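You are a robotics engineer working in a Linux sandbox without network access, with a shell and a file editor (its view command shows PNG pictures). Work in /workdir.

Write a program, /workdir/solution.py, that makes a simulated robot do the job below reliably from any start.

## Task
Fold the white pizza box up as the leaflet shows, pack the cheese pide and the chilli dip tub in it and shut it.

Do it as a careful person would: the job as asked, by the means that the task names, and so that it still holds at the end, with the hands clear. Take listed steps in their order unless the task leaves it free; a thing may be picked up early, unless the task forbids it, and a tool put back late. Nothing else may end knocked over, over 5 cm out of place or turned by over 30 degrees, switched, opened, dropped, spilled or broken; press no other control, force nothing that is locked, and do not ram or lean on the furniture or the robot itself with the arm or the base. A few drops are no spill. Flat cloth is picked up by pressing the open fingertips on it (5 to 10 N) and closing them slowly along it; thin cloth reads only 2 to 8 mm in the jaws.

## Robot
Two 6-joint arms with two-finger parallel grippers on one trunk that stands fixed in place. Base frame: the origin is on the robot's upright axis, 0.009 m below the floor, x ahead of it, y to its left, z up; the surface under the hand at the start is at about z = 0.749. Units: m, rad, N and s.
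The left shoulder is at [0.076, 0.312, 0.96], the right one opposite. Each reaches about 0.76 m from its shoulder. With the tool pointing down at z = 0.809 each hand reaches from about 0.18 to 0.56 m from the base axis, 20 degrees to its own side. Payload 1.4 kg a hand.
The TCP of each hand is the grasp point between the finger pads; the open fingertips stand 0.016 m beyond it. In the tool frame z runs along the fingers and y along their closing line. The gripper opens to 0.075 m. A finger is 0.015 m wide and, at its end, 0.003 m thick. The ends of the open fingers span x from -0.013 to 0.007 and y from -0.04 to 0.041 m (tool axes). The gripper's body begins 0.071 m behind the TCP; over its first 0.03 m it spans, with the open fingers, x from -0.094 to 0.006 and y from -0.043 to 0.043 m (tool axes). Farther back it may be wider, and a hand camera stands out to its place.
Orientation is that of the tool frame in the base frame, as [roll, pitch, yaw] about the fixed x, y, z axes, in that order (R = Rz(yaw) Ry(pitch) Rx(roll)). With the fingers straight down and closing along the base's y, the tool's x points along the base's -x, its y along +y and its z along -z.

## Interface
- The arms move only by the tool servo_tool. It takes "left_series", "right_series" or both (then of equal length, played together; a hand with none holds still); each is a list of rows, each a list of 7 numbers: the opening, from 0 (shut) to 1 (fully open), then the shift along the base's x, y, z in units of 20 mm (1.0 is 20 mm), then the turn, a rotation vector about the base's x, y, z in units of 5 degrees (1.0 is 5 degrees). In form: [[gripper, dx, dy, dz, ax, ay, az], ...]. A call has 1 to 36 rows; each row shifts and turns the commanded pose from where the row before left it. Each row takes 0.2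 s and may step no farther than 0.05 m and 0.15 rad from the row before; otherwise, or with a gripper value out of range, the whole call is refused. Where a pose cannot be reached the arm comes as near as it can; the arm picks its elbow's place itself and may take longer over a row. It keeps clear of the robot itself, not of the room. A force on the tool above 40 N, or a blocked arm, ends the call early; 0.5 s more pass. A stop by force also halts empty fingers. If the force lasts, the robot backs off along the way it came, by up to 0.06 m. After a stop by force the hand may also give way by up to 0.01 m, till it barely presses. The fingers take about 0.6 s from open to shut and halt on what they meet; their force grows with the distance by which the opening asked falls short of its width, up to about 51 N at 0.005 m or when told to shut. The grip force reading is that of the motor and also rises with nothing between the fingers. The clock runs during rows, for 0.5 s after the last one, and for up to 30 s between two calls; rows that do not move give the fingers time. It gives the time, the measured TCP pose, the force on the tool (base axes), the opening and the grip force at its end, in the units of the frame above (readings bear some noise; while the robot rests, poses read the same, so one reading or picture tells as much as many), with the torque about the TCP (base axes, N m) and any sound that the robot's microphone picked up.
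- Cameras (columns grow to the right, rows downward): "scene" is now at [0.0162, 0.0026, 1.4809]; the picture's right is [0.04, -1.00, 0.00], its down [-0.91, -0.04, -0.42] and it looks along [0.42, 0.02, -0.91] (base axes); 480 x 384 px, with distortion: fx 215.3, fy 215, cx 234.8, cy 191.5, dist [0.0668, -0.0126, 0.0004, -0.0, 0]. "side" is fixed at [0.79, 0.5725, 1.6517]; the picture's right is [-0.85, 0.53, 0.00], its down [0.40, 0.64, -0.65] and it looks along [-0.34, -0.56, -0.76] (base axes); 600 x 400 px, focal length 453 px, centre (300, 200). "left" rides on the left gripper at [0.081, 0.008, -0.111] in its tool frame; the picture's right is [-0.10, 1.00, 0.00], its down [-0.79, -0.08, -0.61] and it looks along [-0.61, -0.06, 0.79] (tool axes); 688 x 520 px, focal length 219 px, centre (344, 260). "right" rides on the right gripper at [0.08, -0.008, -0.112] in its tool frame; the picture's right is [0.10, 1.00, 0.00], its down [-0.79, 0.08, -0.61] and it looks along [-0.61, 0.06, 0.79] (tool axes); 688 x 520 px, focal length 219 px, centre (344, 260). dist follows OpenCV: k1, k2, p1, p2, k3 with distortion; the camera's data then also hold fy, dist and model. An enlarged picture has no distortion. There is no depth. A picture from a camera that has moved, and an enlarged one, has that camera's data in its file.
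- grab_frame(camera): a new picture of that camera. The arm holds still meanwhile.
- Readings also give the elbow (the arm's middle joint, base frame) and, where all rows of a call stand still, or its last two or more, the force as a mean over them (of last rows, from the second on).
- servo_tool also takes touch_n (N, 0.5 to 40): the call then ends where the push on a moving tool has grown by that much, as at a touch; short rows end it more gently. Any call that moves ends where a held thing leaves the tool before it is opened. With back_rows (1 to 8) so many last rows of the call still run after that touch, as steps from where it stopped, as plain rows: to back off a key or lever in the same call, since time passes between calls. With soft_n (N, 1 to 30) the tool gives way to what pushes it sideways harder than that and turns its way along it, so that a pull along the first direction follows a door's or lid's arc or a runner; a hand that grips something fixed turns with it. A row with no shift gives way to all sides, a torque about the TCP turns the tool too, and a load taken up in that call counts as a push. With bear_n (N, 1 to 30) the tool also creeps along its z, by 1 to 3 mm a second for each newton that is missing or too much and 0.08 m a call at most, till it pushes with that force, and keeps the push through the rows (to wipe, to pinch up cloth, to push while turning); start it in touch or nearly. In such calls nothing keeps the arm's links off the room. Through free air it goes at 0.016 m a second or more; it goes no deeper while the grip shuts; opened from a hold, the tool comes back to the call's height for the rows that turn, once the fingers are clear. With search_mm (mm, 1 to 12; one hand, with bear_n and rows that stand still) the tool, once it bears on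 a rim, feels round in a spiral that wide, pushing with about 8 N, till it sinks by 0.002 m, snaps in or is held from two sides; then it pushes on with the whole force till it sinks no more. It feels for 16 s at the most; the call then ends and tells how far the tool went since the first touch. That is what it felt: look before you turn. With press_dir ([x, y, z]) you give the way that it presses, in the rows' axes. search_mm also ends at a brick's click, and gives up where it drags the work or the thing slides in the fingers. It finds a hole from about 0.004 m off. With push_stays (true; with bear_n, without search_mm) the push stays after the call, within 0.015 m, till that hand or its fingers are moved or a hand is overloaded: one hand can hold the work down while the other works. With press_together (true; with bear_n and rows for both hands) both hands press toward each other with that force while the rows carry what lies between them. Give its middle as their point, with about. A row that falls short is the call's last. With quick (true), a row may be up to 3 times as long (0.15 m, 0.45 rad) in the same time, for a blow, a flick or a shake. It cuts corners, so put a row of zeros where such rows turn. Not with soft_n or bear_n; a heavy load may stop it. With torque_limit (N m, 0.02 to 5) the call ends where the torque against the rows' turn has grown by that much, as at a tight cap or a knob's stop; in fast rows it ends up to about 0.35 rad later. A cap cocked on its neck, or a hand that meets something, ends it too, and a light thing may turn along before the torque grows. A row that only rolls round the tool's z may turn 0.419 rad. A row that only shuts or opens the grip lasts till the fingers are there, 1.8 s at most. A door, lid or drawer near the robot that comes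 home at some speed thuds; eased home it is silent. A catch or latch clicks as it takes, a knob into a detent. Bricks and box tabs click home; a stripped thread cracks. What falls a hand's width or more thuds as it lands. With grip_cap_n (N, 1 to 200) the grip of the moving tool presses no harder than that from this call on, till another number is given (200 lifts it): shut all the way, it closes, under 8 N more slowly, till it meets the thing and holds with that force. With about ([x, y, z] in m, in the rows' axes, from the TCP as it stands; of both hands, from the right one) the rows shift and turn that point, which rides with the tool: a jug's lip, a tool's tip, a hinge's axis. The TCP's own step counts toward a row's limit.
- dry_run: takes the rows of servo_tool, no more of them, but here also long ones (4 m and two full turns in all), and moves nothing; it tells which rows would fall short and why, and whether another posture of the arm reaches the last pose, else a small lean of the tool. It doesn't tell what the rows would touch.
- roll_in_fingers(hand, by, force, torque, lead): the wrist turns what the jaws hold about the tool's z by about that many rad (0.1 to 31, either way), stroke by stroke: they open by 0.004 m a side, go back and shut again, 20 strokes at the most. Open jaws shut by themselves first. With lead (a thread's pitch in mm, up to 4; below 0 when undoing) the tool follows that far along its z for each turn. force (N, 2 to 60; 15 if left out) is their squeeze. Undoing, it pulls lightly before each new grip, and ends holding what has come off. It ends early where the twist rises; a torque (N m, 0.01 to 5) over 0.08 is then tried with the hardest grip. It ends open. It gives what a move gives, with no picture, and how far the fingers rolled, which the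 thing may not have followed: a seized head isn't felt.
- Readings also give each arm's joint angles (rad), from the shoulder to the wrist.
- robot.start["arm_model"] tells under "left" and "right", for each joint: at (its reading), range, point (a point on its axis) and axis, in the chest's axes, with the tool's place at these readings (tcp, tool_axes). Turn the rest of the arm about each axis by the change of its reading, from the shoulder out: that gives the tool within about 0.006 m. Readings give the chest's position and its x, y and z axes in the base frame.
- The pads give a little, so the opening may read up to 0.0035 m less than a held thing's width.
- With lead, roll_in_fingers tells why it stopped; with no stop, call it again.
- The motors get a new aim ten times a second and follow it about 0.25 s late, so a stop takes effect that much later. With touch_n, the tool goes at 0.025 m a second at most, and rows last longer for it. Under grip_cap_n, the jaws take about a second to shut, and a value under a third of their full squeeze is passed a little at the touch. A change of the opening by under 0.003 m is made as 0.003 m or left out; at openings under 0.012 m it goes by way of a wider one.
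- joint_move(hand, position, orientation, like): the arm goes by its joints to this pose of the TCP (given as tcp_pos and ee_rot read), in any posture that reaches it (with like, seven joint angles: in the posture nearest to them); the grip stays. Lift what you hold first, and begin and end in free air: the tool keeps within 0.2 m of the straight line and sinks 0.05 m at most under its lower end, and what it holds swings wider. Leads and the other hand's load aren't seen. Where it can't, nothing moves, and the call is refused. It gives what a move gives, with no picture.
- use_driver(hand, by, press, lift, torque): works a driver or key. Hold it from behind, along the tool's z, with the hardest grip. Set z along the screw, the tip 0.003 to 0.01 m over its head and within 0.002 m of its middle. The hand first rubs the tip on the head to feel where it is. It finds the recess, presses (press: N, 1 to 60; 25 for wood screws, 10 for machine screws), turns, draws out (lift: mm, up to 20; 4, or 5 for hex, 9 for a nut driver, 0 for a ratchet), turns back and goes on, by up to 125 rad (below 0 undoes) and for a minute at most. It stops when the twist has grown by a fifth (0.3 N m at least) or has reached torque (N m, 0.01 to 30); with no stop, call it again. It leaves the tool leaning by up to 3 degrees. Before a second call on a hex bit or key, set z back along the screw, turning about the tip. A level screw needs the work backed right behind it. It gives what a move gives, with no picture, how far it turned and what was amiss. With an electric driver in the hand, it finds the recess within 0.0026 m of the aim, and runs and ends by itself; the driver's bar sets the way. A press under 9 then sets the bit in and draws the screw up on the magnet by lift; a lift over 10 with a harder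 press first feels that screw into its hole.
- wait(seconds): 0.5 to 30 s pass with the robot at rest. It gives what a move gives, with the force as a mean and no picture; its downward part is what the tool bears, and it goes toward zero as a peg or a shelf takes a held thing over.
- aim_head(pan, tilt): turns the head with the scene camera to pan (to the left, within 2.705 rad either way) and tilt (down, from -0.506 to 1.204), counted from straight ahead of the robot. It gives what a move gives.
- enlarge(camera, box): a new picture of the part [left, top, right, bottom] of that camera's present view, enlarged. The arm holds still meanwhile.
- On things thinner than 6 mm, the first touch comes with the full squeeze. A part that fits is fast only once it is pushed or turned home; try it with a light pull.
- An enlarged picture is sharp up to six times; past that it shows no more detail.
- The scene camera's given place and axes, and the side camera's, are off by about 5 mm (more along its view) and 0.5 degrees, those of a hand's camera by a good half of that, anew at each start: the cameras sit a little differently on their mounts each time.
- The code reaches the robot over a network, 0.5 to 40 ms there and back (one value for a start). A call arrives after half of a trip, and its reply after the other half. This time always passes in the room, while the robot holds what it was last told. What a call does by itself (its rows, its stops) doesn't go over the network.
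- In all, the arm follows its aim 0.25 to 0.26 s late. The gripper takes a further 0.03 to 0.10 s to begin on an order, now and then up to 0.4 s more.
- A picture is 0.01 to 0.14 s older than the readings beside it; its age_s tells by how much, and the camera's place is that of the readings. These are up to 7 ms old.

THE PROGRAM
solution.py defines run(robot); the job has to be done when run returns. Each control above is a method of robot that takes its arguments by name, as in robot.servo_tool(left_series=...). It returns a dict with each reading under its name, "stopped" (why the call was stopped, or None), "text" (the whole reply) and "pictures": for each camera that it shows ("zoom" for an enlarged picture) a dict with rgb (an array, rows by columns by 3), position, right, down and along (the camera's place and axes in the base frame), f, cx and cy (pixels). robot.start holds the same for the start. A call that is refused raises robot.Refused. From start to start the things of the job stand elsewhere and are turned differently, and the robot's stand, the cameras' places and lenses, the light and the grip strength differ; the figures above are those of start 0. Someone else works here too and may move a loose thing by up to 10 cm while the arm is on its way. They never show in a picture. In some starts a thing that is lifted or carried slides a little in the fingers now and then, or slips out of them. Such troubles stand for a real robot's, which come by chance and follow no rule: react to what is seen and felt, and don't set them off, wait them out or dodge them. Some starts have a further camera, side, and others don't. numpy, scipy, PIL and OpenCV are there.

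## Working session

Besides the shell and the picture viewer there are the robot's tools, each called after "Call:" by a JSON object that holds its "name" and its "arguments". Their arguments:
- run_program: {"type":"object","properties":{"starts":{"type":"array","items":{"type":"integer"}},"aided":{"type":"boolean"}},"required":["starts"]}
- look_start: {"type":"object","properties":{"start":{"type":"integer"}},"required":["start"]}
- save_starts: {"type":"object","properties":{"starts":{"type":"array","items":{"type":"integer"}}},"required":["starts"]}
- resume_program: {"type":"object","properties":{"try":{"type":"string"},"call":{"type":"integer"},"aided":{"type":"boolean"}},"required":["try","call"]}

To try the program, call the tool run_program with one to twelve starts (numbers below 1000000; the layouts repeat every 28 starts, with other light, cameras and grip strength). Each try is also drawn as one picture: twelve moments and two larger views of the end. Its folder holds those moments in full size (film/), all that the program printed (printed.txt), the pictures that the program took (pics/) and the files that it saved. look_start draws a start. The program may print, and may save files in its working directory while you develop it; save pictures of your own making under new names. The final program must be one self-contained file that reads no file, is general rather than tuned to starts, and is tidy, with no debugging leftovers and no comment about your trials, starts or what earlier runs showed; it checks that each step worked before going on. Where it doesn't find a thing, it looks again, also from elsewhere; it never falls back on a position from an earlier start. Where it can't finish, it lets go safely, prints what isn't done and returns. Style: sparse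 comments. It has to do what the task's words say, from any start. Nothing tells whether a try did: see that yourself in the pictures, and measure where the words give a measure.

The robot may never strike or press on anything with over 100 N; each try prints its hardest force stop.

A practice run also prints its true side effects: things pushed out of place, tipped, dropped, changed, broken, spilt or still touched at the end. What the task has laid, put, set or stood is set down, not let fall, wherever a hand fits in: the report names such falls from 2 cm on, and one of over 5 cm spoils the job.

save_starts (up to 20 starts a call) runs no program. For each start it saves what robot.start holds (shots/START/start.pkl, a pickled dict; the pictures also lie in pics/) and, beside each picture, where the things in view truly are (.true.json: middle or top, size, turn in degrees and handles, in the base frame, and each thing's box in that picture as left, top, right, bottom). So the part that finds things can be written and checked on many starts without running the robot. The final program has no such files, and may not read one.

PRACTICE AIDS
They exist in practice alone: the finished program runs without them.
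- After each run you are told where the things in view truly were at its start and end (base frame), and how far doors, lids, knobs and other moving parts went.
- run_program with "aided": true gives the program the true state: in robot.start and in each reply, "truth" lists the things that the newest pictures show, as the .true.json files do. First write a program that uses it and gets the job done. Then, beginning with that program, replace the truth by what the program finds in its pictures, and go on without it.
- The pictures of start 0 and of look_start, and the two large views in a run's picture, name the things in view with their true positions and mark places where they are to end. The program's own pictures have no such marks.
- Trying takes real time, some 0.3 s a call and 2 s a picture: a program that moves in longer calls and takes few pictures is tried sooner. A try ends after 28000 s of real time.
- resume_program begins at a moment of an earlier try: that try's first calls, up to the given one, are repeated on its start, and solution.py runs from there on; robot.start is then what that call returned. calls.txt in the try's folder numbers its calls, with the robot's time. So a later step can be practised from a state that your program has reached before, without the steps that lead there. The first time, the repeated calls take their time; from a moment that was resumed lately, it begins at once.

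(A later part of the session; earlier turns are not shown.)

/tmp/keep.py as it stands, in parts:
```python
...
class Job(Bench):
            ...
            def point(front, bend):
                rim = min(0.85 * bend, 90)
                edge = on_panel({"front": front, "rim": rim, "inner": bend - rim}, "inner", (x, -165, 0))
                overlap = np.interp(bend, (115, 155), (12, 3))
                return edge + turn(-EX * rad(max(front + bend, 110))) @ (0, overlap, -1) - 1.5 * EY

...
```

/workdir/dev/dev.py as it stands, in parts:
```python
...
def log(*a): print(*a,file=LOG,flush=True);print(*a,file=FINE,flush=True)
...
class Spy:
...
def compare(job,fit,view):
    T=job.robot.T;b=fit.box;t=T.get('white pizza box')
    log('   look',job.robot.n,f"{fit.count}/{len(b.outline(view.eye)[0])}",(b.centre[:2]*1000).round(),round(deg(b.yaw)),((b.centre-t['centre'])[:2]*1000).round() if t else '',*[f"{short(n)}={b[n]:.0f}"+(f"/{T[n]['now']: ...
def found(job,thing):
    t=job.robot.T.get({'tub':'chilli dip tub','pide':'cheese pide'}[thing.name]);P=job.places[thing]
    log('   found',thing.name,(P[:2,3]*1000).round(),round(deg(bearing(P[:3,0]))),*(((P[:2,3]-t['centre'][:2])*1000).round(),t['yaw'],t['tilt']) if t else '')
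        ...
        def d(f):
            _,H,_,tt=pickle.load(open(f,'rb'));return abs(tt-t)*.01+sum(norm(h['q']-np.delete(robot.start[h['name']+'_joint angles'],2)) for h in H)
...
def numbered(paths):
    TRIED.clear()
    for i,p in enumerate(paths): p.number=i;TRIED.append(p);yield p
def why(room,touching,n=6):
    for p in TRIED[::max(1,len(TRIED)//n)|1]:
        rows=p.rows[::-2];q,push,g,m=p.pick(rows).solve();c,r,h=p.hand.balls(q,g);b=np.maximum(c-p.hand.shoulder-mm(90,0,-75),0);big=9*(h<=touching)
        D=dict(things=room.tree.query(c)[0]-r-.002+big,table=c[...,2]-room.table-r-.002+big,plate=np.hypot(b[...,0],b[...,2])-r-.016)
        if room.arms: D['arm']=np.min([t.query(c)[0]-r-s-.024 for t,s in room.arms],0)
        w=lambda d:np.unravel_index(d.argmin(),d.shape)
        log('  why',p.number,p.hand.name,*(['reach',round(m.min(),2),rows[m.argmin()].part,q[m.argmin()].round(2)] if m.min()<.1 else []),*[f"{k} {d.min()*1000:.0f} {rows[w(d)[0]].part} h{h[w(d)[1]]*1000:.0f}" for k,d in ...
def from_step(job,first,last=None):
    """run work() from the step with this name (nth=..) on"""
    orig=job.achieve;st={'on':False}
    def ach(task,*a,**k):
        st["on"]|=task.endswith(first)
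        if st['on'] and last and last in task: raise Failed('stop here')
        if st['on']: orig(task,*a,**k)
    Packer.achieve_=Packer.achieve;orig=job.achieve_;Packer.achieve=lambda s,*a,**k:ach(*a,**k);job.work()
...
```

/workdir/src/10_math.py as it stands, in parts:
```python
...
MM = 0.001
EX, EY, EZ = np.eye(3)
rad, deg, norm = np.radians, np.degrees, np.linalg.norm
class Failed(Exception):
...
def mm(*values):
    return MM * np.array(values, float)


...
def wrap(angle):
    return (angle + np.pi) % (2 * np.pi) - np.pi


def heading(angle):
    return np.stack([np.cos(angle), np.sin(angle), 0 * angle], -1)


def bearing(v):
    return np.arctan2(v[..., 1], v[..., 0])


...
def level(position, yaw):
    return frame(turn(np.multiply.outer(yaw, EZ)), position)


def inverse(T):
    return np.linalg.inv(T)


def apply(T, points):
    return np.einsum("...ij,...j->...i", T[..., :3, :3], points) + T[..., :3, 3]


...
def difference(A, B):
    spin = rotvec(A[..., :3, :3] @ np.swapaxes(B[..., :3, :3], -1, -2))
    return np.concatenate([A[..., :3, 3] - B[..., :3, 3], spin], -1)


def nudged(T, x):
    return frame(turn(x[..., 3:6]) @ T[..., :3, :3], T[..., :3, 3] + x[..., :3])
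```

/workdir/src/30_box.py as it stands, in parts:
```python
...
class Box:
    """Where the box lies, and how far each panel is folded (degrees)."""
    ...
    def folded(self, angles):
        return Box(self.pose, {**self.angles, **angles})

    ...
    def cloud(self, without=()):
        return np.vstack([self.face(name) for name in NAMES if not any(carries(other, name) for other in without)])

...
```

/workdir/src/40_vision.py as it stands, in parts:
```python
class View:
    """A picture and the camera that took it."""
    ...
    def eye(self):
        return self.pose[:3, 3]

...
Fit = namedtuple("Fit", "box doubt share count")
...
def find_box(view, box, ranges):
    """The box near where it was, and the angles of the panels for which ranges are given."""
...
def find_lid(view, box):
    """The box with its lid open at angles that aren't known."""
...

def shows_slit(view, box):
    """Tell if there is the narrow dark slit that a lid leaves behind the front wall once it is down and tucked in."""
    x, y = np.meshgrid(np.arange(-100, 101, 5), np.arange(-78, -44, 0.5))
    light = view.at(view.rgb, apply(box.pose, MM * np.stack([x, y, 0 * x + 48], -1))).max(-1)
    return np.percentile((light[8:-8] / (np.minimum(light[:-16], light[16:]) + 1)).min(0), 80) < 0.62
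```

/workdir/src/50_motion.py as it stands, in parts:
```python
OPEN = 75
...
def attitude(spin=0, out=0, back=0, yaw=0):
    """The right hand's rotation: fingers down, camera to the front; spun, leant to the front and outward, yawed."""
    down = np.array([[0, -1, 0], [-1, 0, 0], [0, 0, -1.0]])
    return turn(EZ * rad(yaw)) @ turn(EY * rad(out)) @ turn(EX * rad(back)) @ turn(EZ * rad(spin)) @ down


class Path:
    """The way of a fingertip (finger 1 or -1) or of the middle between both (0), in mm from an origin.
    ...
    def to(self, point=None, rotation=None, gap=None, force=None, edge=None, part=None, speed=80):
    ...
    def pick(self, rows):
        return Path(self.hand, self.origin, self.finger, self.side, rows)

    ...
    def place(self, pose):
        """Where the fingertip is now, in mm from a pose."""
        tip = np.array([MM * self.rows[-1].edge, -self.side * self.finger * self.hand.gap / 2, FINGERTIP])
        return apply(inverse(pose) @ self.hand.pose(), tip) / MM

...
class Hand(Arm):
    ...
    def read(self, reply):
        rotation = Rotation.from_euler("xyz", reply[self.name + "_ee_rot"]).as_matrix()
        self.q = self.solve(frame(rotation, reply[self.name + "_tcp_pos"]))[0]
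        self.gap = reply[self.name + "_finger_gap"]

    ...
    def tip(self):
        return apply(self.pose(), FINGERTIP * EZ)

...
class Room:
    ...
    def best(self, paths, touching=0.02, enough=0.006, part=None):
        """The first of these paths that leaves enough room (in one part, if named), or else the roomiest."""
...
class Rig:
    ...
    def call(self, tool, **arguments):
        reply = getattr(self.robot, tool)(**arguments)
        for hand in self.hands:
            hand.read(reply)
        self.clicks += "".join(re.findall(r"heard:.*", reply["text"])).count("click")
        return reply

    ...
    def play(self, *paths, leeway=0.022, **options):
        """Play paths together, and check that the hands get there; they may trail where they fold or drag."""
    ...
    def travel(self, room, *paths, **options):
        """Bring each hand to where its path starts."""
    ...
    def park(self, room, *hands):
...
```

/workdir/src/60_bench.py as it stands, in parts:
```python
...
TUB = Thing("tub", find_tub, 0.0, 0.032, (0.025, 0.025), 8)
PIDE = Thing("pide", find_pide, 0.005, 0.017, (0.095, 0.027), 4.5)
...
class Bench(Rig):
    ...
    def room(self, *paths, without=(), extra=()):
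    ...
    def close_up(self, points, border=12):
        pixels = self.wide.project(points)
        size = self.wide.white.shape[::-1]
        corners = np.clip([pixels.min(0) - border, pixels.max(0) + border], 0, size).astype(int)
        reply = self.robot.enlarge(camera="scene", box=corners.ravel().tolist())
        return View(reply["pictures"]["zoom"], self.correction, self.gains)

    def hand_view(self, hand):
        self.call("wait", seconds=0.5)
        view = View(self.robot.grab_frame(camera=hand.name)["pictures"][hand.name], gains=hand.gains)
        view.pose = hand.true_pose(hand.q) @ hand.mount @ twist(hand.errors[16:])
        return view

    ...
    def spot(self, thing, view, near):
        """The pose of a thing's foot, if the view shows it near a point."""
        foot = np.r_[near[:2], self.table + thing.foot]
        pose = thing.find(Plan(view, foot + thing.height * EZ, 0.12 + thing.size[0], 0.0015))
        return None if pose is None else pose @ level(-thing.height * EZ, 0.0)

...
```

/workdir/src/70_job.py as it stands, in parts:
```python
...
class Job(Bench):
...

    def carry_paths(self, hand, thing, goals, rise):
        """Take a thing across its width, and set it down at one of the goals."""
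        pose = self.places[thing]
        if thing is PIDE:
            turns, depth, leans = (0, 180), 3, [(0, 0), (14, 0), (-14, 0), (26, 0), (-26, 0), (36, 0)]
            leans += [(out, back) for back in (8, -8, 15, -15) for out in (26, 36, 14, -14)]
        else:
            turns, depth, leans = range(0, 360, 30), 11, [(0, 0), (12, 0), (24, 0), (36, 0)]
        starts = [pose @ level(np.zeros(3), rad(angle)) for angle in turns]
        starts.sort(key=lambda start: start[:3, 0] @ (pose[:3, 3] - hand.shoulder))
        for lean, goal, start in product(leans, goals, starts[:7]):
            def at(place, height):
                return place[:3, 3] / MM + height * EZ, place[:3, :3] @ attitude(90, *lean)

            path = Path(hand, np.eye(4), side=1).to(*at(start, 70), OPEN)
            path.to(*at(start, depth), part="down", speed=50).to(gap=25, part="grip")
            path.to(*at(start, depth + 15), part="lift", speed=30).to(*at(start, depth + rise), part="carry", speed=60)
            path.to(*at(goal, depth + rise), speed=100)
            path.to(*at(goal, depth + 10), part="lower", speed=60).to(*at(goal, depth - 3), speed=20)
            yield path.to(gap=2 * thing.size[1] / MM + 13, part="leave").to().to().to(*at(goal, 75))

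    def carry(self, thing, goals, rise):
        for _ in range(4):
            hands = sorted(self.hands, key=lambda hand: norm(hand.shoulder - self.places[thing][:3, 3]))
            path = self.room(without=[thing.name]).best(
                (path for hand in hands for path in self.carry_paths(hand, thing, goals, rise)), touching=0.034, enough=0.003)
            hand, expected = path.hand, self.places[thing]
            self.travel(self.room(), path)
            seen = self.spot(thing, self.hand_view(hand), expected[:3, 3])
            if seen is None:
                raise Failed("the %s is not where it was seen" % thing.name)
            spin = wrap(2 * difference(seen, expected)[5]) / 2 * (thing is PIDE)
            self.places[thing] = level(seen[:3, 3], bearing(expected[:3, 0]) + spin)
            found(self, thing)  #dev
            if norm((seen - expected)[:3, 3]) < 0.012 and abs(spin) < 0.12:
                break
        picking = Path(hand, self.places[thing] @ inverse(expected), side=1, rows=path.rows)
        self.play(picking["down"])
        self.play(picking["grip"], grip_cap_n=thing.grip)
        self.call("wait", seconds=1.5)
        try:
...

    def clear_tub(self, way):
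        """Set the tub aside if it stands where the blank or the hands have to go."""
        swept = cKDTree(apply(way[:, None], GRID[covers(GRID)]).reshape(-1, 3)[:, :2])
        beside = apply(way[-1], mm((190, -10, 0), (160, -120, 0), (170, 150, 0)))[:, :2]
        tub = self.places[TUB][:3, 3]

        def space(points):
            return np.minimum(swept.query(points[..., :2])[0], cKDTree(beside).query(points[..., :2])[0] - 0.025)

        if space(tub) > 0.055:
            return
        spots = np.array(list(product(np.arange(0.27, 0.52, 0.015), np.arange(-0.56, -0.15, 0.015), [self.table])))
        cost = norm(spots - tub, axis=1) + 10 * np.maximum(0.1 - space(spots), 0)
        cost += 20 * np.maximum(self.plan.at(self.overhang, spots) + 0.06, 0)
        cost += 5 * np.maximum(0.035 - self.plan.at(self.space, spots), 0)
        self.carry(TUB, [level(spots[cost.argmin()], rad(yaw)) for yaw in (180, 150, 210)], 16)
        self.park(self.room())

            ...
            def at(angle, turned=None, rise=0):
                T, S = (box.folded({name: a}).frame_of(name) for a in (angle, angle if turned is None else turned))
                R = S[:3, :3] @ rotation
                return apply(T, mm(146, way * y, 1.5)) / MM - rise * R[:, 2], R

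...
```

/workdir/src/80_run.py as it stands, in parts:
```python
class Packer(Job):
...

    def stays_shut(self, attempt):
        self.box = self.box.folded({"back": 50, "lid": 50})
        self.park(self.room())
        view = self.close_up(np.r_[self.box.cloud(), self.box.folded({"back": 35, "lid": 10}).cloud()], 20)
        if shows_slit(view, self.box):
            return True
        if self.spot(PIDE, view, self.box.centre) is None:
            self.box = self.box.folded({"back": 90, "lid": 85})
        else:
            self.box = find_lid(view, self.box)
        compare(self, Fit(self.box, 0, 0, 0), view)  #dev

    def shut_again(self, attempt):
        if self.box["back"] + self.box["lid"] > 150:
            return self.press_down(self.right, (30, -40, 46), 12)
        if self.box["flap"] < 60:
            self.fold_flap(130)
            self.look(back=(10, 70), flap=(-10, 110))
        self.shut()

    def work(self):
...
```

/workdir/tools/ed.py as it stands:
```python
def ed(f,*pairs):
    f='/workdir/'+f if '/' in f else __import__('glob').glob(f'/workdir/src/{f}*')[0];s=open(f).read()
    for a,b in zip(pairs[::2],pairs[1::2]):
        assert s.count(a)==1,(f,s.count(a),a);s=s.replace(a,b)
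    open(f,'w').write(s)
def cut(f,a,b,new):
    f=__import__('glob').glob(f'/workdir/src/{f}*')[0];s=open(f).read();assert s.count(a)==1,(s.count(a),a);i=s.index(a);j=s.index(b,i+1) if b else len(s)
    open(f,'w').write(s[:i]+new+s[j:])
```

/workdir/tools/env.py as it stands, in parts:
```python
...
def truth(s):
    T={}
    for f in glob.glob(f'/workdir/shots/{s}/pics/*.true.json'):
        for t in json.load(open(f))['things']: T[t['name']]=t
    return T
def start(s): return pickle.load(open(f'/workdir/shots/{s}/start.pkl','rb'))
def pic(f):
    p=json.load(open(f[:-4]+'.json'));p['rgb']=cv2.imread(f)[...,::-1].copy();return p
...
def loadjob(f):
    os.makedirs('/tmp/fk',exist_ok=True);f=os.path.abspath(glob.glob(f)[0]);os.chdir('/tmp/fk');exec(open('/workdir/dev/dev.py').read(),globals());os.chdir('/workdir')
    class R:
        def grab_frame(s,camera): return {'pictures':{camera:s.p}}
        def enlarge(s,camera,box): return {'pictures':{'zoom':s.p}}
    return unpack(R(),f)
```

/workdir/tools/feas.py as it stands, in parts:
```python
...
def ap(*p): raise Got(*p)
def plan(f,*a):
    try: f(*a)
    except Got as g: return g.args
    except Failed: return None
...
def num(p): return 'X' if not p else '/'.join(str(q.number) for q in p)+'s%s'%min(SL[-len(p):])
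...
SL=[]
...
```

View /workdir/pics/m0.png

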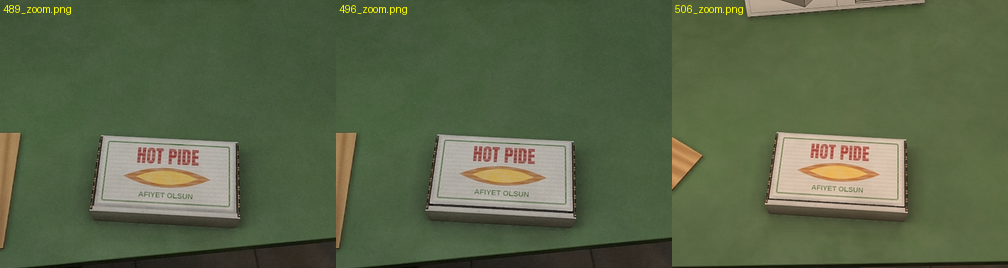

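```bash
cd /workdir && head -204 src/40_vision.py
```

```text
class View:
    """A picture and the camera that took it."""

    def __init__(self, picture, correction=np.eye(4), gains=(1, 1, 1)):
        axes = turn(rotvec(np.array([picture["right"], picture["down"], picture["along"]]).T))
        self.given = frame(axes, picture["position"])
        self.pose = correction @ self.given
        self.focal = np.array([picture["f"], picture.get("fy", picture["f"])])
        self.middle = np.array([picture["cx"], picture["cy"]])
        self.distortion = picture.get("dist", [0] * 5)
        self.rgb = cv2.GaussianBlur(np.asarray(picture["rgb"], np.float32), (0, 0), 0.7) * np.float32(gains) + 8
        r, g, b = self.rgb.transpose(2, 0, 1)
        self.greenness = np.clip(1 - np.maximum(r, b) / g, 0, 0.25)
        greenish = (self.greenness > 0.06) & (g > 1.15 * b) & (g > 30)
        usual = np.median(np.r_[self.greenness[greenish], 0.12])
        self.green = (greenish & (self.greenness > 0.45 * usual)).astype(np.float32)
        self.card = ((self.rgb.min(2) > 0.68 * self.rgb.max(2)) & (b > 40)) * (1 - self.green)
        self.white = self.card * (b > 85)
        self.paleness = np.log(b) - 2 * self.greenness
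        brown = cv2.morphologyEx(cv2.GaussianBlur(np.log(r / b), (0, 0), 0.8), cv2.MORPH_TOPHAT, np.ones((7, 7)))
        self.cuts = cv2.dilate(np.clip(brown / 0.06 - 0.5, 0, 1), np.ones((2, 2)))

    @property
    def eye(self):
        return self.pose[:3, 3]

    def project(self, points):
        p = (points - self.eye) @ self.pose[:3, :3]
        xy = np.clip(p[..., :2] / np.maximum(p[..., 2:], 1e-3), -1.7, 1.7)
        r2 = dot(xy, xy)[..., None]
        k1, k2, _, _, k3 = self.distortion
        return self.middle + self.focal * xy * (1 + k1 * r2 + k2 * r2 ** 2 + k3 * r2 ** 3)

    def at(self, image, points):
        return sample(image, self.project(points))


def sample(image, pixels):
    if not pixels.size:
        return np.zeros(pixels.shape[:-1] + image.shape[2:])
    grid = (pixels - 0.5).astype(np.float32).reshape(-1, pixels.shape[-2], 2)
    return cv2.remap(image, grid, None, cv2.INTER_LINEAR).reshape(pixels.shape[:-1] + image.shape[2:])


def edge_pixels(view, box, skip=()):
    """The box's outline in a view: index, place, pixel, and outward direction in the picture."""
    index, points, out = box.outline(view.eye, skip)
    pixels = view.project(points)
    along = view.project(points + 0.001 * np.cross(out, box.frames[EDGE_OWNER[index], :3, 2])) - pixels
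    normal = unit(along[:, ::-1] * [-1, 1])
    return index, points, pixels, normal * np.sign(dot(normal, view.project(points + 0.001 * out) - pixels))[:, None]


def edge_profiles(view, pixels, normal, offsets):
    """How sharply card ends at these offsets from each pixel."""
    n = normal[:, None]
    line = pixels[:, None] + n * offsets[:, None]
    inside = ((line > 5) & (line < np.array(view.white.shape[::-1]) - 5)).all(-1)
    step = sample(view.paleness, line - n) - sample(view.paleness, line + n)
    step *= sample(view.rgb[..., 2].copy(), line) / (sample(view.rgb[..., 2].copy(), line - 2.5 * n) + 1)
    step = np.maximum(step, 2 * (sample(view.greenness, line + n) - sample(view.greenness, line - n)))
    return step * inside * (sample(view.card, line - 2.5 * n) > 0.5)


Fit = namedtuple("Fit", "box doubt share count")


def fit_box(view, box, spread, free=(), reaches=(8, 5, 3, 2, 2), skip=()):
    """Lay the box's outline on the edges in the view. Spread: how far its pose may be off; free: panels to turn."""
    spreads = np.r_[spread, [rad(10) * (name in free) for name in NAMES]]
    x, first = np.zeros(len(spreads)), box
    for reach in reaches:
        pivots = apply(box.frames, np.array([p.pivot for p in PANELS.values()]))
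        axes = np.einsum("nij,nj->ni", box.frames[:, :3, :3], [p.axis for p in PANELS.values()])
        offsets = np.arange(-reach, reach + 0.01, 0.25)
        index, points, pixels, normal = edge_pixels(view, box, skip)
        step = edge_profiles(view, pixels, normal, offsets)
        misses = offsets[(step * (1 - 0.3 * (offsets / reach) ** 2)).argmax(1)]
        good = (step.max(1) > 0.08) & (abs(misses) < reach)
        pull = np.stack([dot(view.project(points + 1e-4 * e) - pixels, normal) for e in np.eye(3)], 1) / 1e-4
        swing = dot(np.cross(axes, points[:, None] - pivots), pull[:, None]) * CARRIED.T[EDGE_OWNER[index]]
        slopes, misses = np.c_[pull, np.cross(points - box.centre, pull), swing][good], misses[good]
        J, change = slopes * spreads, np.zeros(len(x))
        for scale in np.geomspace(reach, reach / 5, 5):
            trust = 1 / (1 + ((misses - J @ change) / scale) ** 2) / max(1, reach / 3) ** 2
            change = np.linalg.solve(J.T * trust @ J + np.eye(len(x)), J.T * trust @ misses - x)
        x += change
        moved = x * spreads
        box = Box(nudged(first.pose, moved), {name: first[name] + a for name, a in zip(NAMES, deg(moved[6:]))})
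    count = (abs(misses - J @ change) < 1).sum()
    doubt = inverse(slopes.T * trust @ slopes + np.diag(np.r_[[0.1] * 6, spreads[6:] + 1e-5] ** -2))
    return Fit(box, doubt[:6, :6], count / max(len(index), 1), count)


class Plan:
    """A level square about a centre, as seen from above."""

    def __init__(self, view, centre, half, cell):
        self.centre, self.cell, self.count = np.array(centre), cell, int(half / cell)
        self.points = self.centre + self.patch(half)
        self.rgb, self.green, self.white = (view.at(image, self.points) for image in (view.rgb, view.green, view.white))

    def patch(self, half):
        n = int(half / self.cell)
        return self.cell * np.moveaxis(np.mgrid[-n:n + 1, -n:n + 1, :1], 0, -1)[:, :, 0]

    def at(self, image, points):
        cells = np.clip(np.round((points - self.centre) / self.cell).astype(int) + self.count, 0, 2 * self.count)
        return image[cells[..., 0], cells[..., 1]]

    def distance_to(self, mask):
        outside, inside = (cv2.distanceTransform(m.astype(np.uint8), cv2.DIST_L2, 5) for m in (~mask, mask))
        return self.cell * (np.minimum(outside, 1e3) - np.minimum(inside, 1e3))

    def match(self, layers, yaws=(0,)):
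        """The best sum of (image, template) pairs over all places and yaws: score and pose."""
        best = (-np.inf,)
        for yaw in yaws:
            score = 0
            for image, template in layers:
                spin = cv2.getRotationMatrix2D((len(template) // 2,) * 2, float(yaw), 1)
                template = cv2.warpAffine(np.float32(template), spin, template.shape)
                score += cv2.filter2D(np.float32(image), -1, template, borderType=cv2.BORDER_CONSTANT)
            best = max(best, (score.max(), np.unravel_index(score.argmax(), score.shape), yaw))
        return best[0], level(self.points[best[1]], rad(best[2]))


def mean_over(mask):
    return mask / mask.sum()


def covers(points, grow=0.0):
    return np.any([within(p.corners, points, grow) for p in PANELS.values()], axis=0)


def whole_table(view, height):
    return Plan(view, (0.4, 0, height), 0.72, 0.004)


def find_blank(view, height):
    plan = whole_table(view, height)
    patch = plan.patch(0.33)
    card = covers(patch, 0.001)
    shape = np.where(plan.distance_to(card) < -0.025, 0.3, 2.0 * card - covers(patch, 0.025))
    return Box(plan.match([(plan.white - plan.green, shape)], range(0, 360, 4))[1])


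def find_tub(plan):
    """The pose of the tub, a red label in a white ring, if the plan shows it."""
    r, g, b = plan.rgb.transpose(2, 0, 1) + 1
    red = np.clip(4 * (r - g) / r - 0.6, 0, 1) * (g - b < 0.2 * r) * (r > 60)
    radius = norm(plan.patch(0.036), axis=-1)
    label, ring, around = (mean_over((radius >= a) & (radius < b)) for a, b in mm((0, 16), (17, 24), (25, 35)))
    score, pose = plan.match([(red, label - ring), (plan.white, ring - label - 0.2 * around), (plan.green, -label - ring)])
    return pose if score > 0.6 else None


def find_pide(plan):
    """The pose of the pide, a boat of yellow cheese in a darker crust, if the plan shows it."""
    r, g, b = plan.rgb.transpose(2, 0, 1) + 1
    warm = (b < 0.8 * r) & (g < 1.05 * r) & (g > 1.15 * b) & (r > 50)
    x, y, _ = np.moveaxis(plan.patch(0.1), -1, 0) / MM
    cheese, inner, outer = (abs(y) / width + (x / length) ** 2 < 1 for length, width in ((70, 15), (76, 18), (95, 27)))
    cheese, crust = mean_over(cheese), mean_over(outer & ~inner)
    score, pose = plan.match([(np.where(warm, g / r, 0.4), cheese), (np.where(warm, g / r, 1.1), -crust)], np.arange(0, 180, 1.25 * plan.cell / MM))
    return pose if score > (0.08 if plan.cell < 0.002 else 0.025) else None


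def white_balance(view, box):
    colours = view.at(view.rgb, box.cloud())[view.at(view.white, box.cloud()) > 0.9] - 8
    colour = np.median(colours, 0) if len(colours) > 50 else np.ones(3)
    return colour.mean() / colour


def best_move(view, box, moves, blur, skip=()):
    """The one of these moves after which the box's outline has card inside it and table outside it."""
    _, points, _, normal = (column[::3] for column in edge_pixels(view, box, skip))
    pixels = view.project(apply(moves[:, None], points))
    inner, outer = (pixels + s * normal * view.focal / norm(points - view.eye, axis=1)[:, None] for s in (-blur, blur))
    score = dot(sample(view.card, inner), sample(view.green, outer)) - sample(view.green, inner).sum(-1)
    return Box(moves[score.argmax()] @ box.pose, box.angles)


def camera_turns(view, span):
    turns = turn(rad(list(product(np.linspace(-span, span, 7), repeat=3))))
    return frame(turns, view.eye - turns @ view.eye)


def slides(box, span, count):
    steps = np.linspace(-span, span, count)
    x, y, yaw = np.array(list(product(steps, steps, 5 * steps))).T
    return box.pose @ level(np.c_[x, y, 0 * x], yaw) @ inverse(box.pose)


def support(view, box, name):
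    """How well the view bears out this panel and those that hang on it."""
    carried = CARRIED[NAMES.index(name)]
    faces = np.vstack([apply(T, points) for T, points, moves in zip(box.frames, FACE_POINTS, carried) if moves])
    index, _, pixels, normal = edge_pixels(view, box)
    step = edge_profiles(view, pixels, normal, np.arange(-1.5, 1.6, 0.75))
    cuts, points = box.cuts(view.eye)
    edges = (np.clip(step.max(1) / 0.2, 0, 1) - 0.35)[carried[EDGE_OWNER[index]] & ~np.isin(index, cuts)]
    cores = (view.at(view.cuts, points) - 0.35)[carried[EDGE_OWNER[cuts]]]
    return edges.sum() + 2 * cores.sum() - 0.5 * view.at(view.green, faces).sum()
```

```bash
cd /workdir && python3 - <<'E'
exec(open('tools/ed.py').read())
cut('40','def shows_slit',None,'''def lies_flat(view, box):
    """Tell if the box's top is evenly lit; a lid that stands ajar shows its flap as a dark band."""
    x, y = np.meshgrid(np.arange(-100, 101, 5), np.arange(-66, 60))
    light = np.median(view.at(view.rgb, apply(box.pose, MM * np.stack([x, y, 0 * x + 48], -1))).max(-1), axis=1)
    log("    dark", (light < 0.82 * np.median(light)).sum())  #dev
    return (light < 0.82 * np.median(light)).sum() < 8


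''')
cut('80','    def stays_shut','    def shut_again','''    def stays_shut(self, attempt):
        self.park(self.room())
        view = self.close_up(np.vstack([self.box.folded({"back": a, "lid": a - 20}).cloud() for a in (30, 60)]), 20)
        if self.spot(PIDE, view, self.box.centre) is not None:
            self.box = find_lid(view, self.box.folded({"back": 50, "lid": 50}))
            compare(self, Fit(self.box, 0, 0, 0), view)  #dev
            return False
        fit = find_box(view, self.box.folded({"back": 88, "lid": 92, "flap": 88}), {})
        self.box = fit.box
        compare(self, fit, view)  #dev
        return fit.share > 0.5 and lies_flat(view, self.box)

''')
E
cat > /tmp/t1.py <<'E'
exec(open('/workdir/tools/env.py').read())
for r,ps in (('066_start9',(489,496)),('065_start22',(506,))):
    j=loadjob(f'/workdir/runs/{r}/cp*');log=print
    for p in ps:
        v=View(pic(f'/workdir/runs/{r}/pics/{p}_zoom.png'),j.correction,j.gains)
        fit=find_box(v,j.box.folded({"back": 88, "lid": 92, "flap": 88}),{});print(r,p,fit.share,fit.count,fit.box.centre*1000,deg(fit.box.yaw),lies_flat(v,fit.box),j.spot(PIDE,v,j.box.centre))
E
python3 /tmp/t1.py
```

```text
    dark 5
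066_start9 489 0.5982905982905983 140 [374.87   -7.099 748.372] -94.02358397761084 True None
    dark 7
066_start9 496 0.7393162393162394 173 [374.569  -9.352 748.372] -93.58398293230275 True None
    dark 7
065_start22 506 0.8528138528138528 197 [378.773  -3.132 736.656] -93.5730943152967 True None
```

```bash
cd /workdir && sed -i 's/np.median(light)).sum() < 8/np.median(light)).sum() < 11/' src/40_vision.py && sed -i 's/fit.share > 0.5 and lies_flat/fit.share > 0.45 and lies_flat/' src/80_run.py && cat > /tmp/t2.py <<'E'
exec(open('/workdir/tools/env.py').read())
for s in range(28):
    T=truth(s);p=T['cheese pide'];t=T['chilli dip tub'];d=np.array(p['centre'][:2])-(.076,.312);e=np.array(t['centre'][:2])-(.076,-.312)
    print(s,p['centre'][:2],p['yaw'],round(norm(d),3),round(deg(wrap(2*(rad(p['yaw'])-np.arctan2(d[1],d[0])))/2)),'| tub',t['centre'][:2],round(norm(e),3))
print(T['pide board'],p,start(0)['arm_model']['left']['range'])
E
python3 /tmp/t2.py; nproc
```

```text
0 [0.429, 0.323] -116.0 0.353 62 | tub [0.379, -0.265] 0.307
1 [0.324, 0.422] -149.0 0.271 7 | tub [0.295, -0.131] 0.284
2 [0.397, 0.396] -73.0 0.332 -88 | tub [0.461, -0.186] 0.405
3 [0.277, 0.417] 29.0 0.227 1 | tub [0.423, -0.166] 0.376
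4 [0.548, 0.318] -40.0 0.472 -41 | tub [0.374, -0.263] 0.302
5 [0.46, 0.404] -3.0 0.395 -16 | tub [0.312, -0.245] 0.245
6 [0.371, 0.346] -53.0 0.297 -60 | tub [0.447, -0.265] 0.374
7 [0.496, 0.372] 45.0 0.424 37 | tub [0.351, -0.216] 0.291
8 [0.519, 0.28] -8.0 0.444 -4 | tub [0.492, -0.304] 0.416
9 [0.367, 0.319] 179.0 0.291 -2 | tub [0.51, -0.362] 0.437
10 [0.373, 0.498] 143.0 0.35 -69 | tub [0.409, -0.217] 0.346
11 [0.431, 0.243] 15.0 0.362 26 | tub [0.248, -0.238] 0.187
12 [0.357, 0.358] 1.0 0.285 -8 | tub [0.396, -0.276] 0.322
13 [0.441, 0.345] 36.0 0.366 31 | tub [0.448, -0.213] 0.385
14 [0.468, 0.42] -165.0 0.407 0 | tub [0.342, -0.26] 0.271
15 [0.403, 0.286] -130.0 0.328 55 | tub [0.488, -0.338] 0.413
16 [0.424, 0.549] -39.0 0.421 -73 | tub [0.374, -0.157] 0.336
17 [0.558, 0.336] -56.0 0.483 -59 | tub [0.545, -0.308] 0.469
18 [0.512, 0.446] 29.0 0.456 12 | tub [0.343, -0.12] 0.329
19 [0.479, 0.305] -33.0 0.403 -32 | tub [0.444, -0.301] 0.368
20 [0.669, 0.385] 71.0 0.597 64 | tub [0.523, -0.296] 0.447
21 [0.508, 0.236] 167.0 0.439 -3 | tub [0.372, -0.317] 0.296
22 [0.458, 0.376] -125.0 0.387 45 | tub [0.398, -0.252] 0.328
23 [0.49, 0.376] -150.0 0.419 21 | tub [0.292, -0.165] 0.261
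24 [0.455, 0.398] 172.0 0.389 -21 | tub [0.36, -0.221] 0.298
25 [0.39, 0.215] -36.0 0.329 -19 | tub [0.371, -0.325] 0.295
26 [0.572, 0.343] -163.0 0.497 13 | tub [0.458, -0.224] 0.392
27 [0.439, 0.486] 140.0 0.403 -66 | tub [0.401, -0.09] 0.394
{'name': 'pide board', 'centre': [0.439, 0.486, 0.735], 'size': [0.1, 0.23, 0.006], 'yaw': 52.0, 'tilt': 0, 'foot_top_z': [0.732, 0.738], 'box': [363, 133, 500, 267]} {'name': 'cheese pide', 'centre': [0.439, 0.486, 0.749], 'size': [0.19, 0.054, 0.022], 'yaw': 140.0, 'tilt': 0, 'foot_top_z': [0.738, 0.76], 'box': [389, 168, 475, 257]} [[-2.58309, 3.01942], [-1.53589, 2.05949], [0.0, 0.0], [0.03491, 3.05433], [-1.53589, 1.53589], [0.03491, 3.10669], [-2.05949, 2.05949]]
2
```

```bash
cd /workdir && python3 - <<'E'
exec(open('tools/ed.py').read())
cut('70','    def carry_paths','    def clear_tub','''    def carry_paths(self, hand, thing, goals, rise):
        """Take a thing across its width, bring it in from the side, and set it down at one of the goals."""
        pose = self.places[thing]
        if thing is PIDE:
            turns, depth, leans = (0, 180), 3, product((0, 8, -8, 15, -15, 21, -21), (0, 14, -14, 26, -26, 36, -36))
        else:
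            turns, depth, leans = range(0, 360, 30), 11, product([0], (0, 12, 24, 36, -14))
        starts = [pose @ level(np.zeros(3), rad(angle)) for angle in turns]
        starts.sort(key=lambda start: start[:3, 0] @ (pose[:3, 3] - hand.shoulder))
        for (back, out), goal, start in product(leans, goals, starts[:7]):
            def at(place, height, drawn=0):
                R = place[:3, :3] @ attitude(90, out, back)
                return place[:3, 3] / MM + (depth + height) * EZ + drawn * R[:, 2] / R[2, 2], R

            offset = difference(start, goal)
            beside = nudged(goal, np.r_[0, np.clip(offset[1], -0.24, 0.24), 0, 0, 0, offset[5] / 2])
            path = Path(hand, np.eye(4), side=1).to(*at(start, 0, 62), OPEN)
            path.to(*at(start, 0), part="down", speed=50).to(gap=25, part="grip")
            path.to(*at(start, 15), part="lift", speed=30).to(*at(start, 15, rise - 15), part="carry", speed=60)
            path.to(*at(beside, rise), speed=100).to(*at(goal, rise), speed=100)
            path.to(*at(goal, 10), part="lower", speed=60).to(*at(goal, -3), speed=20)
            yield path.to(gap=2 * thing.size[1] / MM + 13, part="leave").to().to().to(*at(goal, 0, 30)).to(*at(goal, 40, 30))

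    def carry(self, thing, goals, rise):
        for _ in range(4):
            hands = sorted(self.hands, key=lambda hand: norm(hand.shoulder - self.places[thing][:3, 3]))
            path = self.room(without=[thing.name]).best(
                (path for hand in hands for path in self.carry_paths(hand, thing, goals, rise)), touching=0.034, enough=0.003)
            hand, expected = path.hand, self.places[thing]
            self.travel(self.room(), path)
            seen = self.spot(thing, self.hand_view(hand), expected[:3, 3])
            if seen is None:
                raise Failed("the %s is not where it was seen" % thing.name)
            spin = wrap(2 * difference(seen, expected)[5]) / 2 * (thing is PIDE)
            self.places[thing] = level(seen[:3, 3], bearing(expected[:3, 0]) + spin)
            found(self, thing)  #dev
            if norm((seen - expected)[:3, 3]) < 0.012 and abs(spin) < 0.12:
                break
        picking = Path(hand, self.places[thing] @ inverse(expected), side=1, rows=path.rows)
        self.play(picking["down"])
        self.play(picking["grip"], grip_cap_n=thing.grip)
        self.call("wait", seconds=1.5)
        try:
            for move in (picking["lift"], path["carry"], path["lower"]):
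                self.play(move)
                if hand.gap < 0.035:
                    raise Failed("the %s is not in the fingers" % thing.name)
            if hand.tip()[2] > MM * path["lower"].rows[-1].point[2] + 0.012:
                raise Failed("the %s does not go down" % thing.name)
        except (Failed, self.robot.Refused):
            if hand.gap > 0.035:
                rows = path["lift"].rows + path["carry"].rows + path["lower"].rows
                here = np.argmin([norm(MM * row.point - hand.tip()) for row in rows])
                self.play(picking.pick(rows[here::-1] + path["grip"].rows).to(gap=OPEN).to().to())
            raise
        self.play(path["leave"])
        self.places[thing] = min(goals, key=lambda goal: norm(goal[:3, 3] - hand.tip()))

''')
E
cat > tools/feascarry.py <<'E'
exec(open('/workdir/tools/feas.py').read().split('def one(')[0])
def one(a):
    s,k,d,name=a;F=sorted(glob.glob('/workdir/runs/053*/cp66_*'));j=loadjob(F[k%8]);globals()['log']=lambda *a:SL.append(a[2]) if 'plan' in a[0] else None;globals()['why']=lambda *a:0
    j.travel=lambda r,*p:ap(*p);j.clutter=np.zeros((1,3));j.box=Box(level([.372,0,j.table],rad(-90))).folded({**EARS,**ROLL,'back':32,'lid':17,'right wing':90,'left wing':90,'flap':75})
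    th=dict(pide=PIDE,tub=TUB)[name];t=truth(s)['cheese pide' if th is PIDE else 'chilli dip tub'];r=np.random.RandomState(s*100+k)
    j.places={PIDE:j.box.pose@level(mm(-8,-12,3),rad(-7))};j.places[th]=level(np.r_[t['centre'][:2],j.table+th.foot]+d*heading(r.uniform(0,6.3)),rad(t['yaw']));j.look=lambda:0;j.locate=lambda t:0
    t0=time.process_time();p=plan(j.pack,th);return num(p)+(p[0].hand.name[0] if p else '')+'(%.0f)'%(time.process_time()-t0)
if __name__=='__main__':
    S=eval(sys.argv[2]);d=float(sys.argv[3])
    with Pool(2) as P: print(*[f'{s}:{r}' for s,r in zip(S,P.map(one,[(s,k,d,sys.argv[1]) for k,s in enumerate(S)]))])
E
export OMP_NUM_THREADS=1; python3 tools/feascarry.py pide '[20]*8+list(range(28))' .012;  python3 tools/feascarry.py tub 'list(range(28))' .012; python3 tools/feascarry.py pide 'list(range(28))' .09;  python3 tools/feascarry.py tub 'list(range(28))' .09
```

```text
20:208s11l(1) 20:96s11l(1) 20:208s11l(1) 20:80s9l(0) 20:192s14l(1) 20:304s6l(2) 20:192s6l(1) 20:96s11l(1) 0:4s7l(0) 1:4s7l(0) 2:4s7l(0) 3:72s1l(6) 4:12s9l(0) 5:4s7l(0) 6:4s7l(0) 7:4s7l(0) 8:12s9l(0) 9:4s7l(0) 10:4s7l(0) 11:4s7l(0) 12:4s7l(0) 13:4s7l(0) 14:4s7l(0) 15:4s7l(0) 16:4s7l(0) 17:4s7l(0) 18:12s9l(0) 19:4s7l(0) 20:208s11l(1) 21:4s7l(0) 22:4s7l(0) 23:4s7l(0) 24:4s7l(0) 25:4s7l(0) 26:12s9l(0) 27:4s7l(0)
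0:14s4r(0) 1:14s4r(0) 2:18s4r(0) 3:15s4r(0) 4:14s4r(0) 5:14s4r(0) 6:14s4r(0) 7:14s4r(0) 8:14s4r(0) 9:14s4r(0) 10:14s4r(0) 11:15s4r(0) 12:14s4r(0) 13:14s4r(0) 14:14s4r(0) 15:14s4r(0) 16:38s6r(1) 17:18s4r(0) 18:15s4r(0) 19:14s4r(0) 20:15s4r(0) 21:14s4r(0) 22:14s4r(0) 23:15s4r(0) 24:14s4r(0) 25:14s4r(0) 26:14s4r(0) 27:18s4r(0)
0:4s7l(0) 1:130s-3l(6) 2:5s7l(0) 3:72s1l(5) 4:4s7l(0) 5:12s9l(0) 6:4s7l(0) 7:12s9l(0) 8:24s3l(0) 9:130s0l(6) 10:4s7l(0) 11:4s7l(0) 12:4s7l(0) 13:12s9l(0) 14:12s9l(0) 15:4s7l(0) 16:24s3l(0) 17:4s7l(0) 18:24s3l(0) 19:4s7l(0) 20:X(5) 21:4s7l(0) 22:4s7l(0) 23:12s9l(0) 24:4s6l(0) 25:4s7l(0) 26:12s9l(0) 27:4s7l(0)
0:14s4r(0) 1:X(4) 2:106s0r(4) 3:14s4r(0) 4:14s4r(0) 5:14s4r(0) 6:18s4r(0) 7:14s4r(0) 8:35s6r(0) 9:14s4r(0) 10:17s4r(0) 11:14s4r(0) 12:14s3r(0) 13:19s4r(0) 14:15s4r(0) 15:20s4r(0) 16:14s4r(0) 17:14s4r(0) 18:18s4r(0) 19:14s4r(0) 20:70s5r(0) 21:14s4r(0) 22:14s4r(0) 23:17s4r(0) 24:14s4r(0) 25:14s4r(0) 26:18s4r(0) 27:14s4r(0)
```

```bash
cd /workdir && cat > /tmp/t3.py <<'E'
exec(open('/workdir/tools/feas.py').read().split('def one(')[0])
s,k=3,3;F=sorted(glob.glob('/workdir/runs/053*/cp66_*'));j=loadjob(F[k%8]);log=print
j.clutter=np.zeros((1,3));j.box=Box(level([.372,0,j.table],rad(-90))).folded({**EARS,**ROLL,'back':32,'lid':17,'right wing':90,'left wing':90,'flap':75})
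t=truth(s)['cheese pide'];j.places={PIDE:level(np.r_[t['centre'][:2],j.table+.005]-(.01,0,0),rad(t['yaw']))}
goals=[j.box.pose@level(mm(-8,-12,3),rad(y)) for y in (173,-7)]
room=j.room(without=['pide'])
P=list(numbered(p for _,p in zip(range(28),j.carry_paths(j.left,PIDE,goals,80))));why(room,.034,100)
E
python3 /tmp/t3.py
```

```text
  why 0 left things -1 leave h46 plate 1 grip h139
  why 1 left reach -1.01 carry [-0.62 -0.23  2.54  0.8   1.57  3.07] things -1 leave h46 plate -5 down h76
  why 2 left reach -0.14 leave [0.7  0.65 1.86 0.6  1.55 2.2 ] things 2 leave h46 plate 1 grip h139
  why 3 left reach -1.01 carry [-0.62 -0.23  2.54  0.8   1.57  3.07] things 2 leave h46 plate -5 down h76
  why 4 left things 2 leave h46 plate -29 down h139
  why 5 left reach -1.04 carry [-0.6   0.08  2.25  1.02  1.59  3.1 ] things 2 leave h46
  why 6 left reach -0.26 leave [0.81 0.68 1.56 1.02 1.74 2.32] things 0 leave h46 plate -29 down h139
  why 7 left reach -1.04 carry [-0.6   0.08  2.25  1.02  1.59  3.1 ] things 0 leave h46
  why 8 left things -6 leave h61
  why 9 left reach -0.97 lift [-0.67 -0.15  2.94  0.08  1.53  3.02] things -6 leave h61 plate -28 down h76
  why 10 left reach -0.05 leave [0.6  0.61 2.02 0.36 1.33 2.11] things 3 leave h61
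  why 11 left reach -0.97 lift [-0.67 -0.15  2.94  0.08  1.53  3.02] things 3 leave h61 plate -28 down h76
  why 12 left things 3 leave h46 plate -34 carry h139
  why 13 left reach -1.07 carry [-0.58  0.34  1.97  1.25  1.6   3.12] things 3 leave h46
  why 14 left reach -0.38 leave [0.89 0.86 1.28 1.3  1.87 2.44] things -1 leave h46 plate -34 carry h139
  why 15 left reach -1.07 carry [-0.58  0.34  1.97  1.25  1.6   3.12] things -1 leave h46
  why 16 left reach -0.06 leave [ 1.01  1.2   0.66  1.6   1.83 -0.59] things -11 leave h76
  why 17 left reach -0.93 lift [-0.72 -0.03  3.16 -0.47  1.48  2.98] things -11 leave h76 plate -28 grip h169
  why 18 left reach 0.01 leave [0.51 0.63 2.12 0.16 1.13 2.05] things -8 leave h76
  why 19 left reach -0.93 lift [-0.72 -0.03  3.16 -0.47  1.48  2.98] things -8 leave h76 plate -28 grip h169
  why 20 left reach 0.03 down [-0.66 -0.24  3.02 -0.3   1.48 -0.09] things 2 leave h61 plate -34 carry h139
  why 21 left reach -1.08 carry [-0.57  0.56  1.71  1.47  1.6   3.14] things 2 leave h61
  why 22 left reach -0.49 leave [0.95 1.06 0.96 1.58 1.96 2.55] things -3 leave h61 plate -34 carry h139
  why 23 left reach -1.08 carry [-0.57  0.56  1.71  1.47  1.6   3.14] things -3 leave h61
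  why 24 left reach -0.4 carry [ 1.02  1.45  0.24  1.93  1.92 -0.53] things -11 leave h76 table 3 leave h76
  why 25 left reach -1.89 down [-0.83  2.54  3.38 -3.42  1.38  2.91] things -11 leave h76 table -69 down h250 plate -46 lift h169
  why 26 left reach 0.04 carry [-0.56  0.9   1.34  1.5   1.6   0.01] things -10 lower h76 table 3 leave h76
  why 27 left reach -1.89 down [-0.83  2.54  3.38 -3.42  1.38  2.91] things -10 lower h76 table -69 down h250 plate -46 lift h169
```

```bash
cd /workdir && python3 - <<'E'
exec(open('tools/ed.py').read())
ed('70','.to(*at(goal, 0, 30)).to(*at(goal, 40, 30))','.to(*at(goal, 12, 12)).to(*at(goal, 60, 12))')
E
tools/build <<'E'
def script(job,resumed):
    if resumed: from_step(job,'pide')
    else: job.work()
E
export OMP_NUM_THREADS=1; python3 tools/feascarry.py pide '[20]*8+[3]*8+[1,9,12]*2' .012
```

```text
20:208s11l(1) 20:96s11l(1) 20:208s11l(1) 20:80s9l(0) 20:192s14l(1) 20:304s6l(2) 20:192s6l(1) 20:96s11l(1) 3:4s7l(0) 3:130s0l(5) 3:4s7l(0) 3:72s2l(5) 3:4s7l(0) 3:4s7l(0) 3:4s7l(0) 3:342s2l(5) 1:4s7l(0) 9:4s7l(0) 12:4s7l(0) 1:4s7l(0) 9:4s7l(0) 12:4s7l(0)
```

Call:
{"name": "resume_program", "arguments": {"try": "053_start20", "call": 395, "aided": true}}

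```text
start 20: the program ran to its end; ended at 1135 s after 120 calls; force stops 0; side effects: none; picture: runs/067_start20/film.png
truly, at the start (base frame, m): white pizza box middle [0.525, 0.017, 0.739], turned 71.0 degrees; cheese pide middle [0.669, 0.385, 0.754], turned 71.0 degrees; white pizza box inside top [0.523, 0.017, 0.74], turned 71.0 degrees; chilli dip tub middle [0.523, -0.296, 0.753], turned 176.0 degrees; white pizza box left lid wing middle [0.305, -0.048, 0.739], turned to 0.0 degrees (shut 90.0, open 0.0); white pizza box left back ear middle [0.389, -0.088, 0.739], turned to 0.0 degrees (shut 90.0, open 0.0); white pizza box left side middle [0.477, -0.119, 0.739], turned to 0.0 degrees (shut 90.0, open 0.0); white pizza box lid middle [0.352, 0.078, 0.739], turned to 0.0 degrees (shut 90.0, open 0.0); white pizza box back wall middle [0.436, 0.048, 0.739], turned to -0.0 degrees (shut 90.0, open 0.0); white pizza box lid flap middle [0.272, 0.106, 0.739], turned to 0.0 degrees (shut 90.0, open 0.0); white pizza box left front ear middle [0.568, -0.151, 0.739], turned to -0.0 degrees (shut 90.0, open 0.0); white pizza box front wall middle [0.614, -0.015, 0.739], turned to -0.0 degrees (shut 90.0, open 0.0); white pizza box right lid wing middle [0.394, 0.205, 0.739], turned to 0.0 degrees (shut 90.0, open 0.0); white pizza box wall top middle [0.638, -0.023, 0.739], turned to -0.0 degrees (shut 90.0, open 0.0); white pizza box right back ear middle [0.485, 0.183, 0.739], turned to 0.0 degrees (shut 90.0, open 0.0); white pizza box inner wall middle [0.662, -0.032, 0.739], turned to -0.0 degrees (shut 90.0, open 0.0)
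truly, at the end (base frame, m): white pizza box middle [0.378, -0.009, 0.739], turned -89.0 degrees; cheese pide middle [0.368, 0.007, 0.751], turned -96.0 degrees; white pizza box inside top [0.38, -0.009, 0.74], turned -89.0 degrees; chilli dip tub middle [0.411, -0.082, 0.756], turned 177.0 degrees
truly, parts that move: white pizza box left lid wing turns from 90 (shut) to 0 (open) degrees: 0 at the start, 0 to 144.5 on the way, 86.1 at the end; white pizza box left back ear turns from 90 (shut) to 0 (open) degrees: 0 at the start, -22.9 to 147.5 on the way, 86.5 at the end; white pizza box left side turns from 90 (shut) to 0 (open) degrees: 0 at the start, -0.1 to 144.3 on the way, 89.1 at the end; white pizza box lid turns from 90 (shut) to 0 (open) degrees: 0 at the start, -0.9 to 20.4 on the way, 12.1 at the end; white pizza box back wall turns from 90 (shut) to 0 (open) degrees: -0 at the start, -0.9 to 90.3 on the way, 37.4 at the end; white pizza box lid flap turns from 90 (shut) to 0 (open) degrees: 0 at the start, -18.1 to 126.4 on the way, 75.1 at the end; white pizza box left front ear turns from 90 (shut) to 0 (open) degrees: -0 at the start, -22.9 to 152.4 on the way, 89.6 at the end; white pizza box front wall turns from 90 (shut) to 0 (open) degrees: -0 at the start, -0 to 91.4 on the way, 89.4 at the end
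Trouble (pack the pide): the pide is not in the fingers
Trouble (pack the pide): the pide does not lie inside the box
Trouble (shut the box): the box is not where it was seen
Trouble (shut the box): the box is not where it was seen
Trouble (shut the box): the box is not where it was seen
Trouble (shut the box): the box is not where it was seen
```

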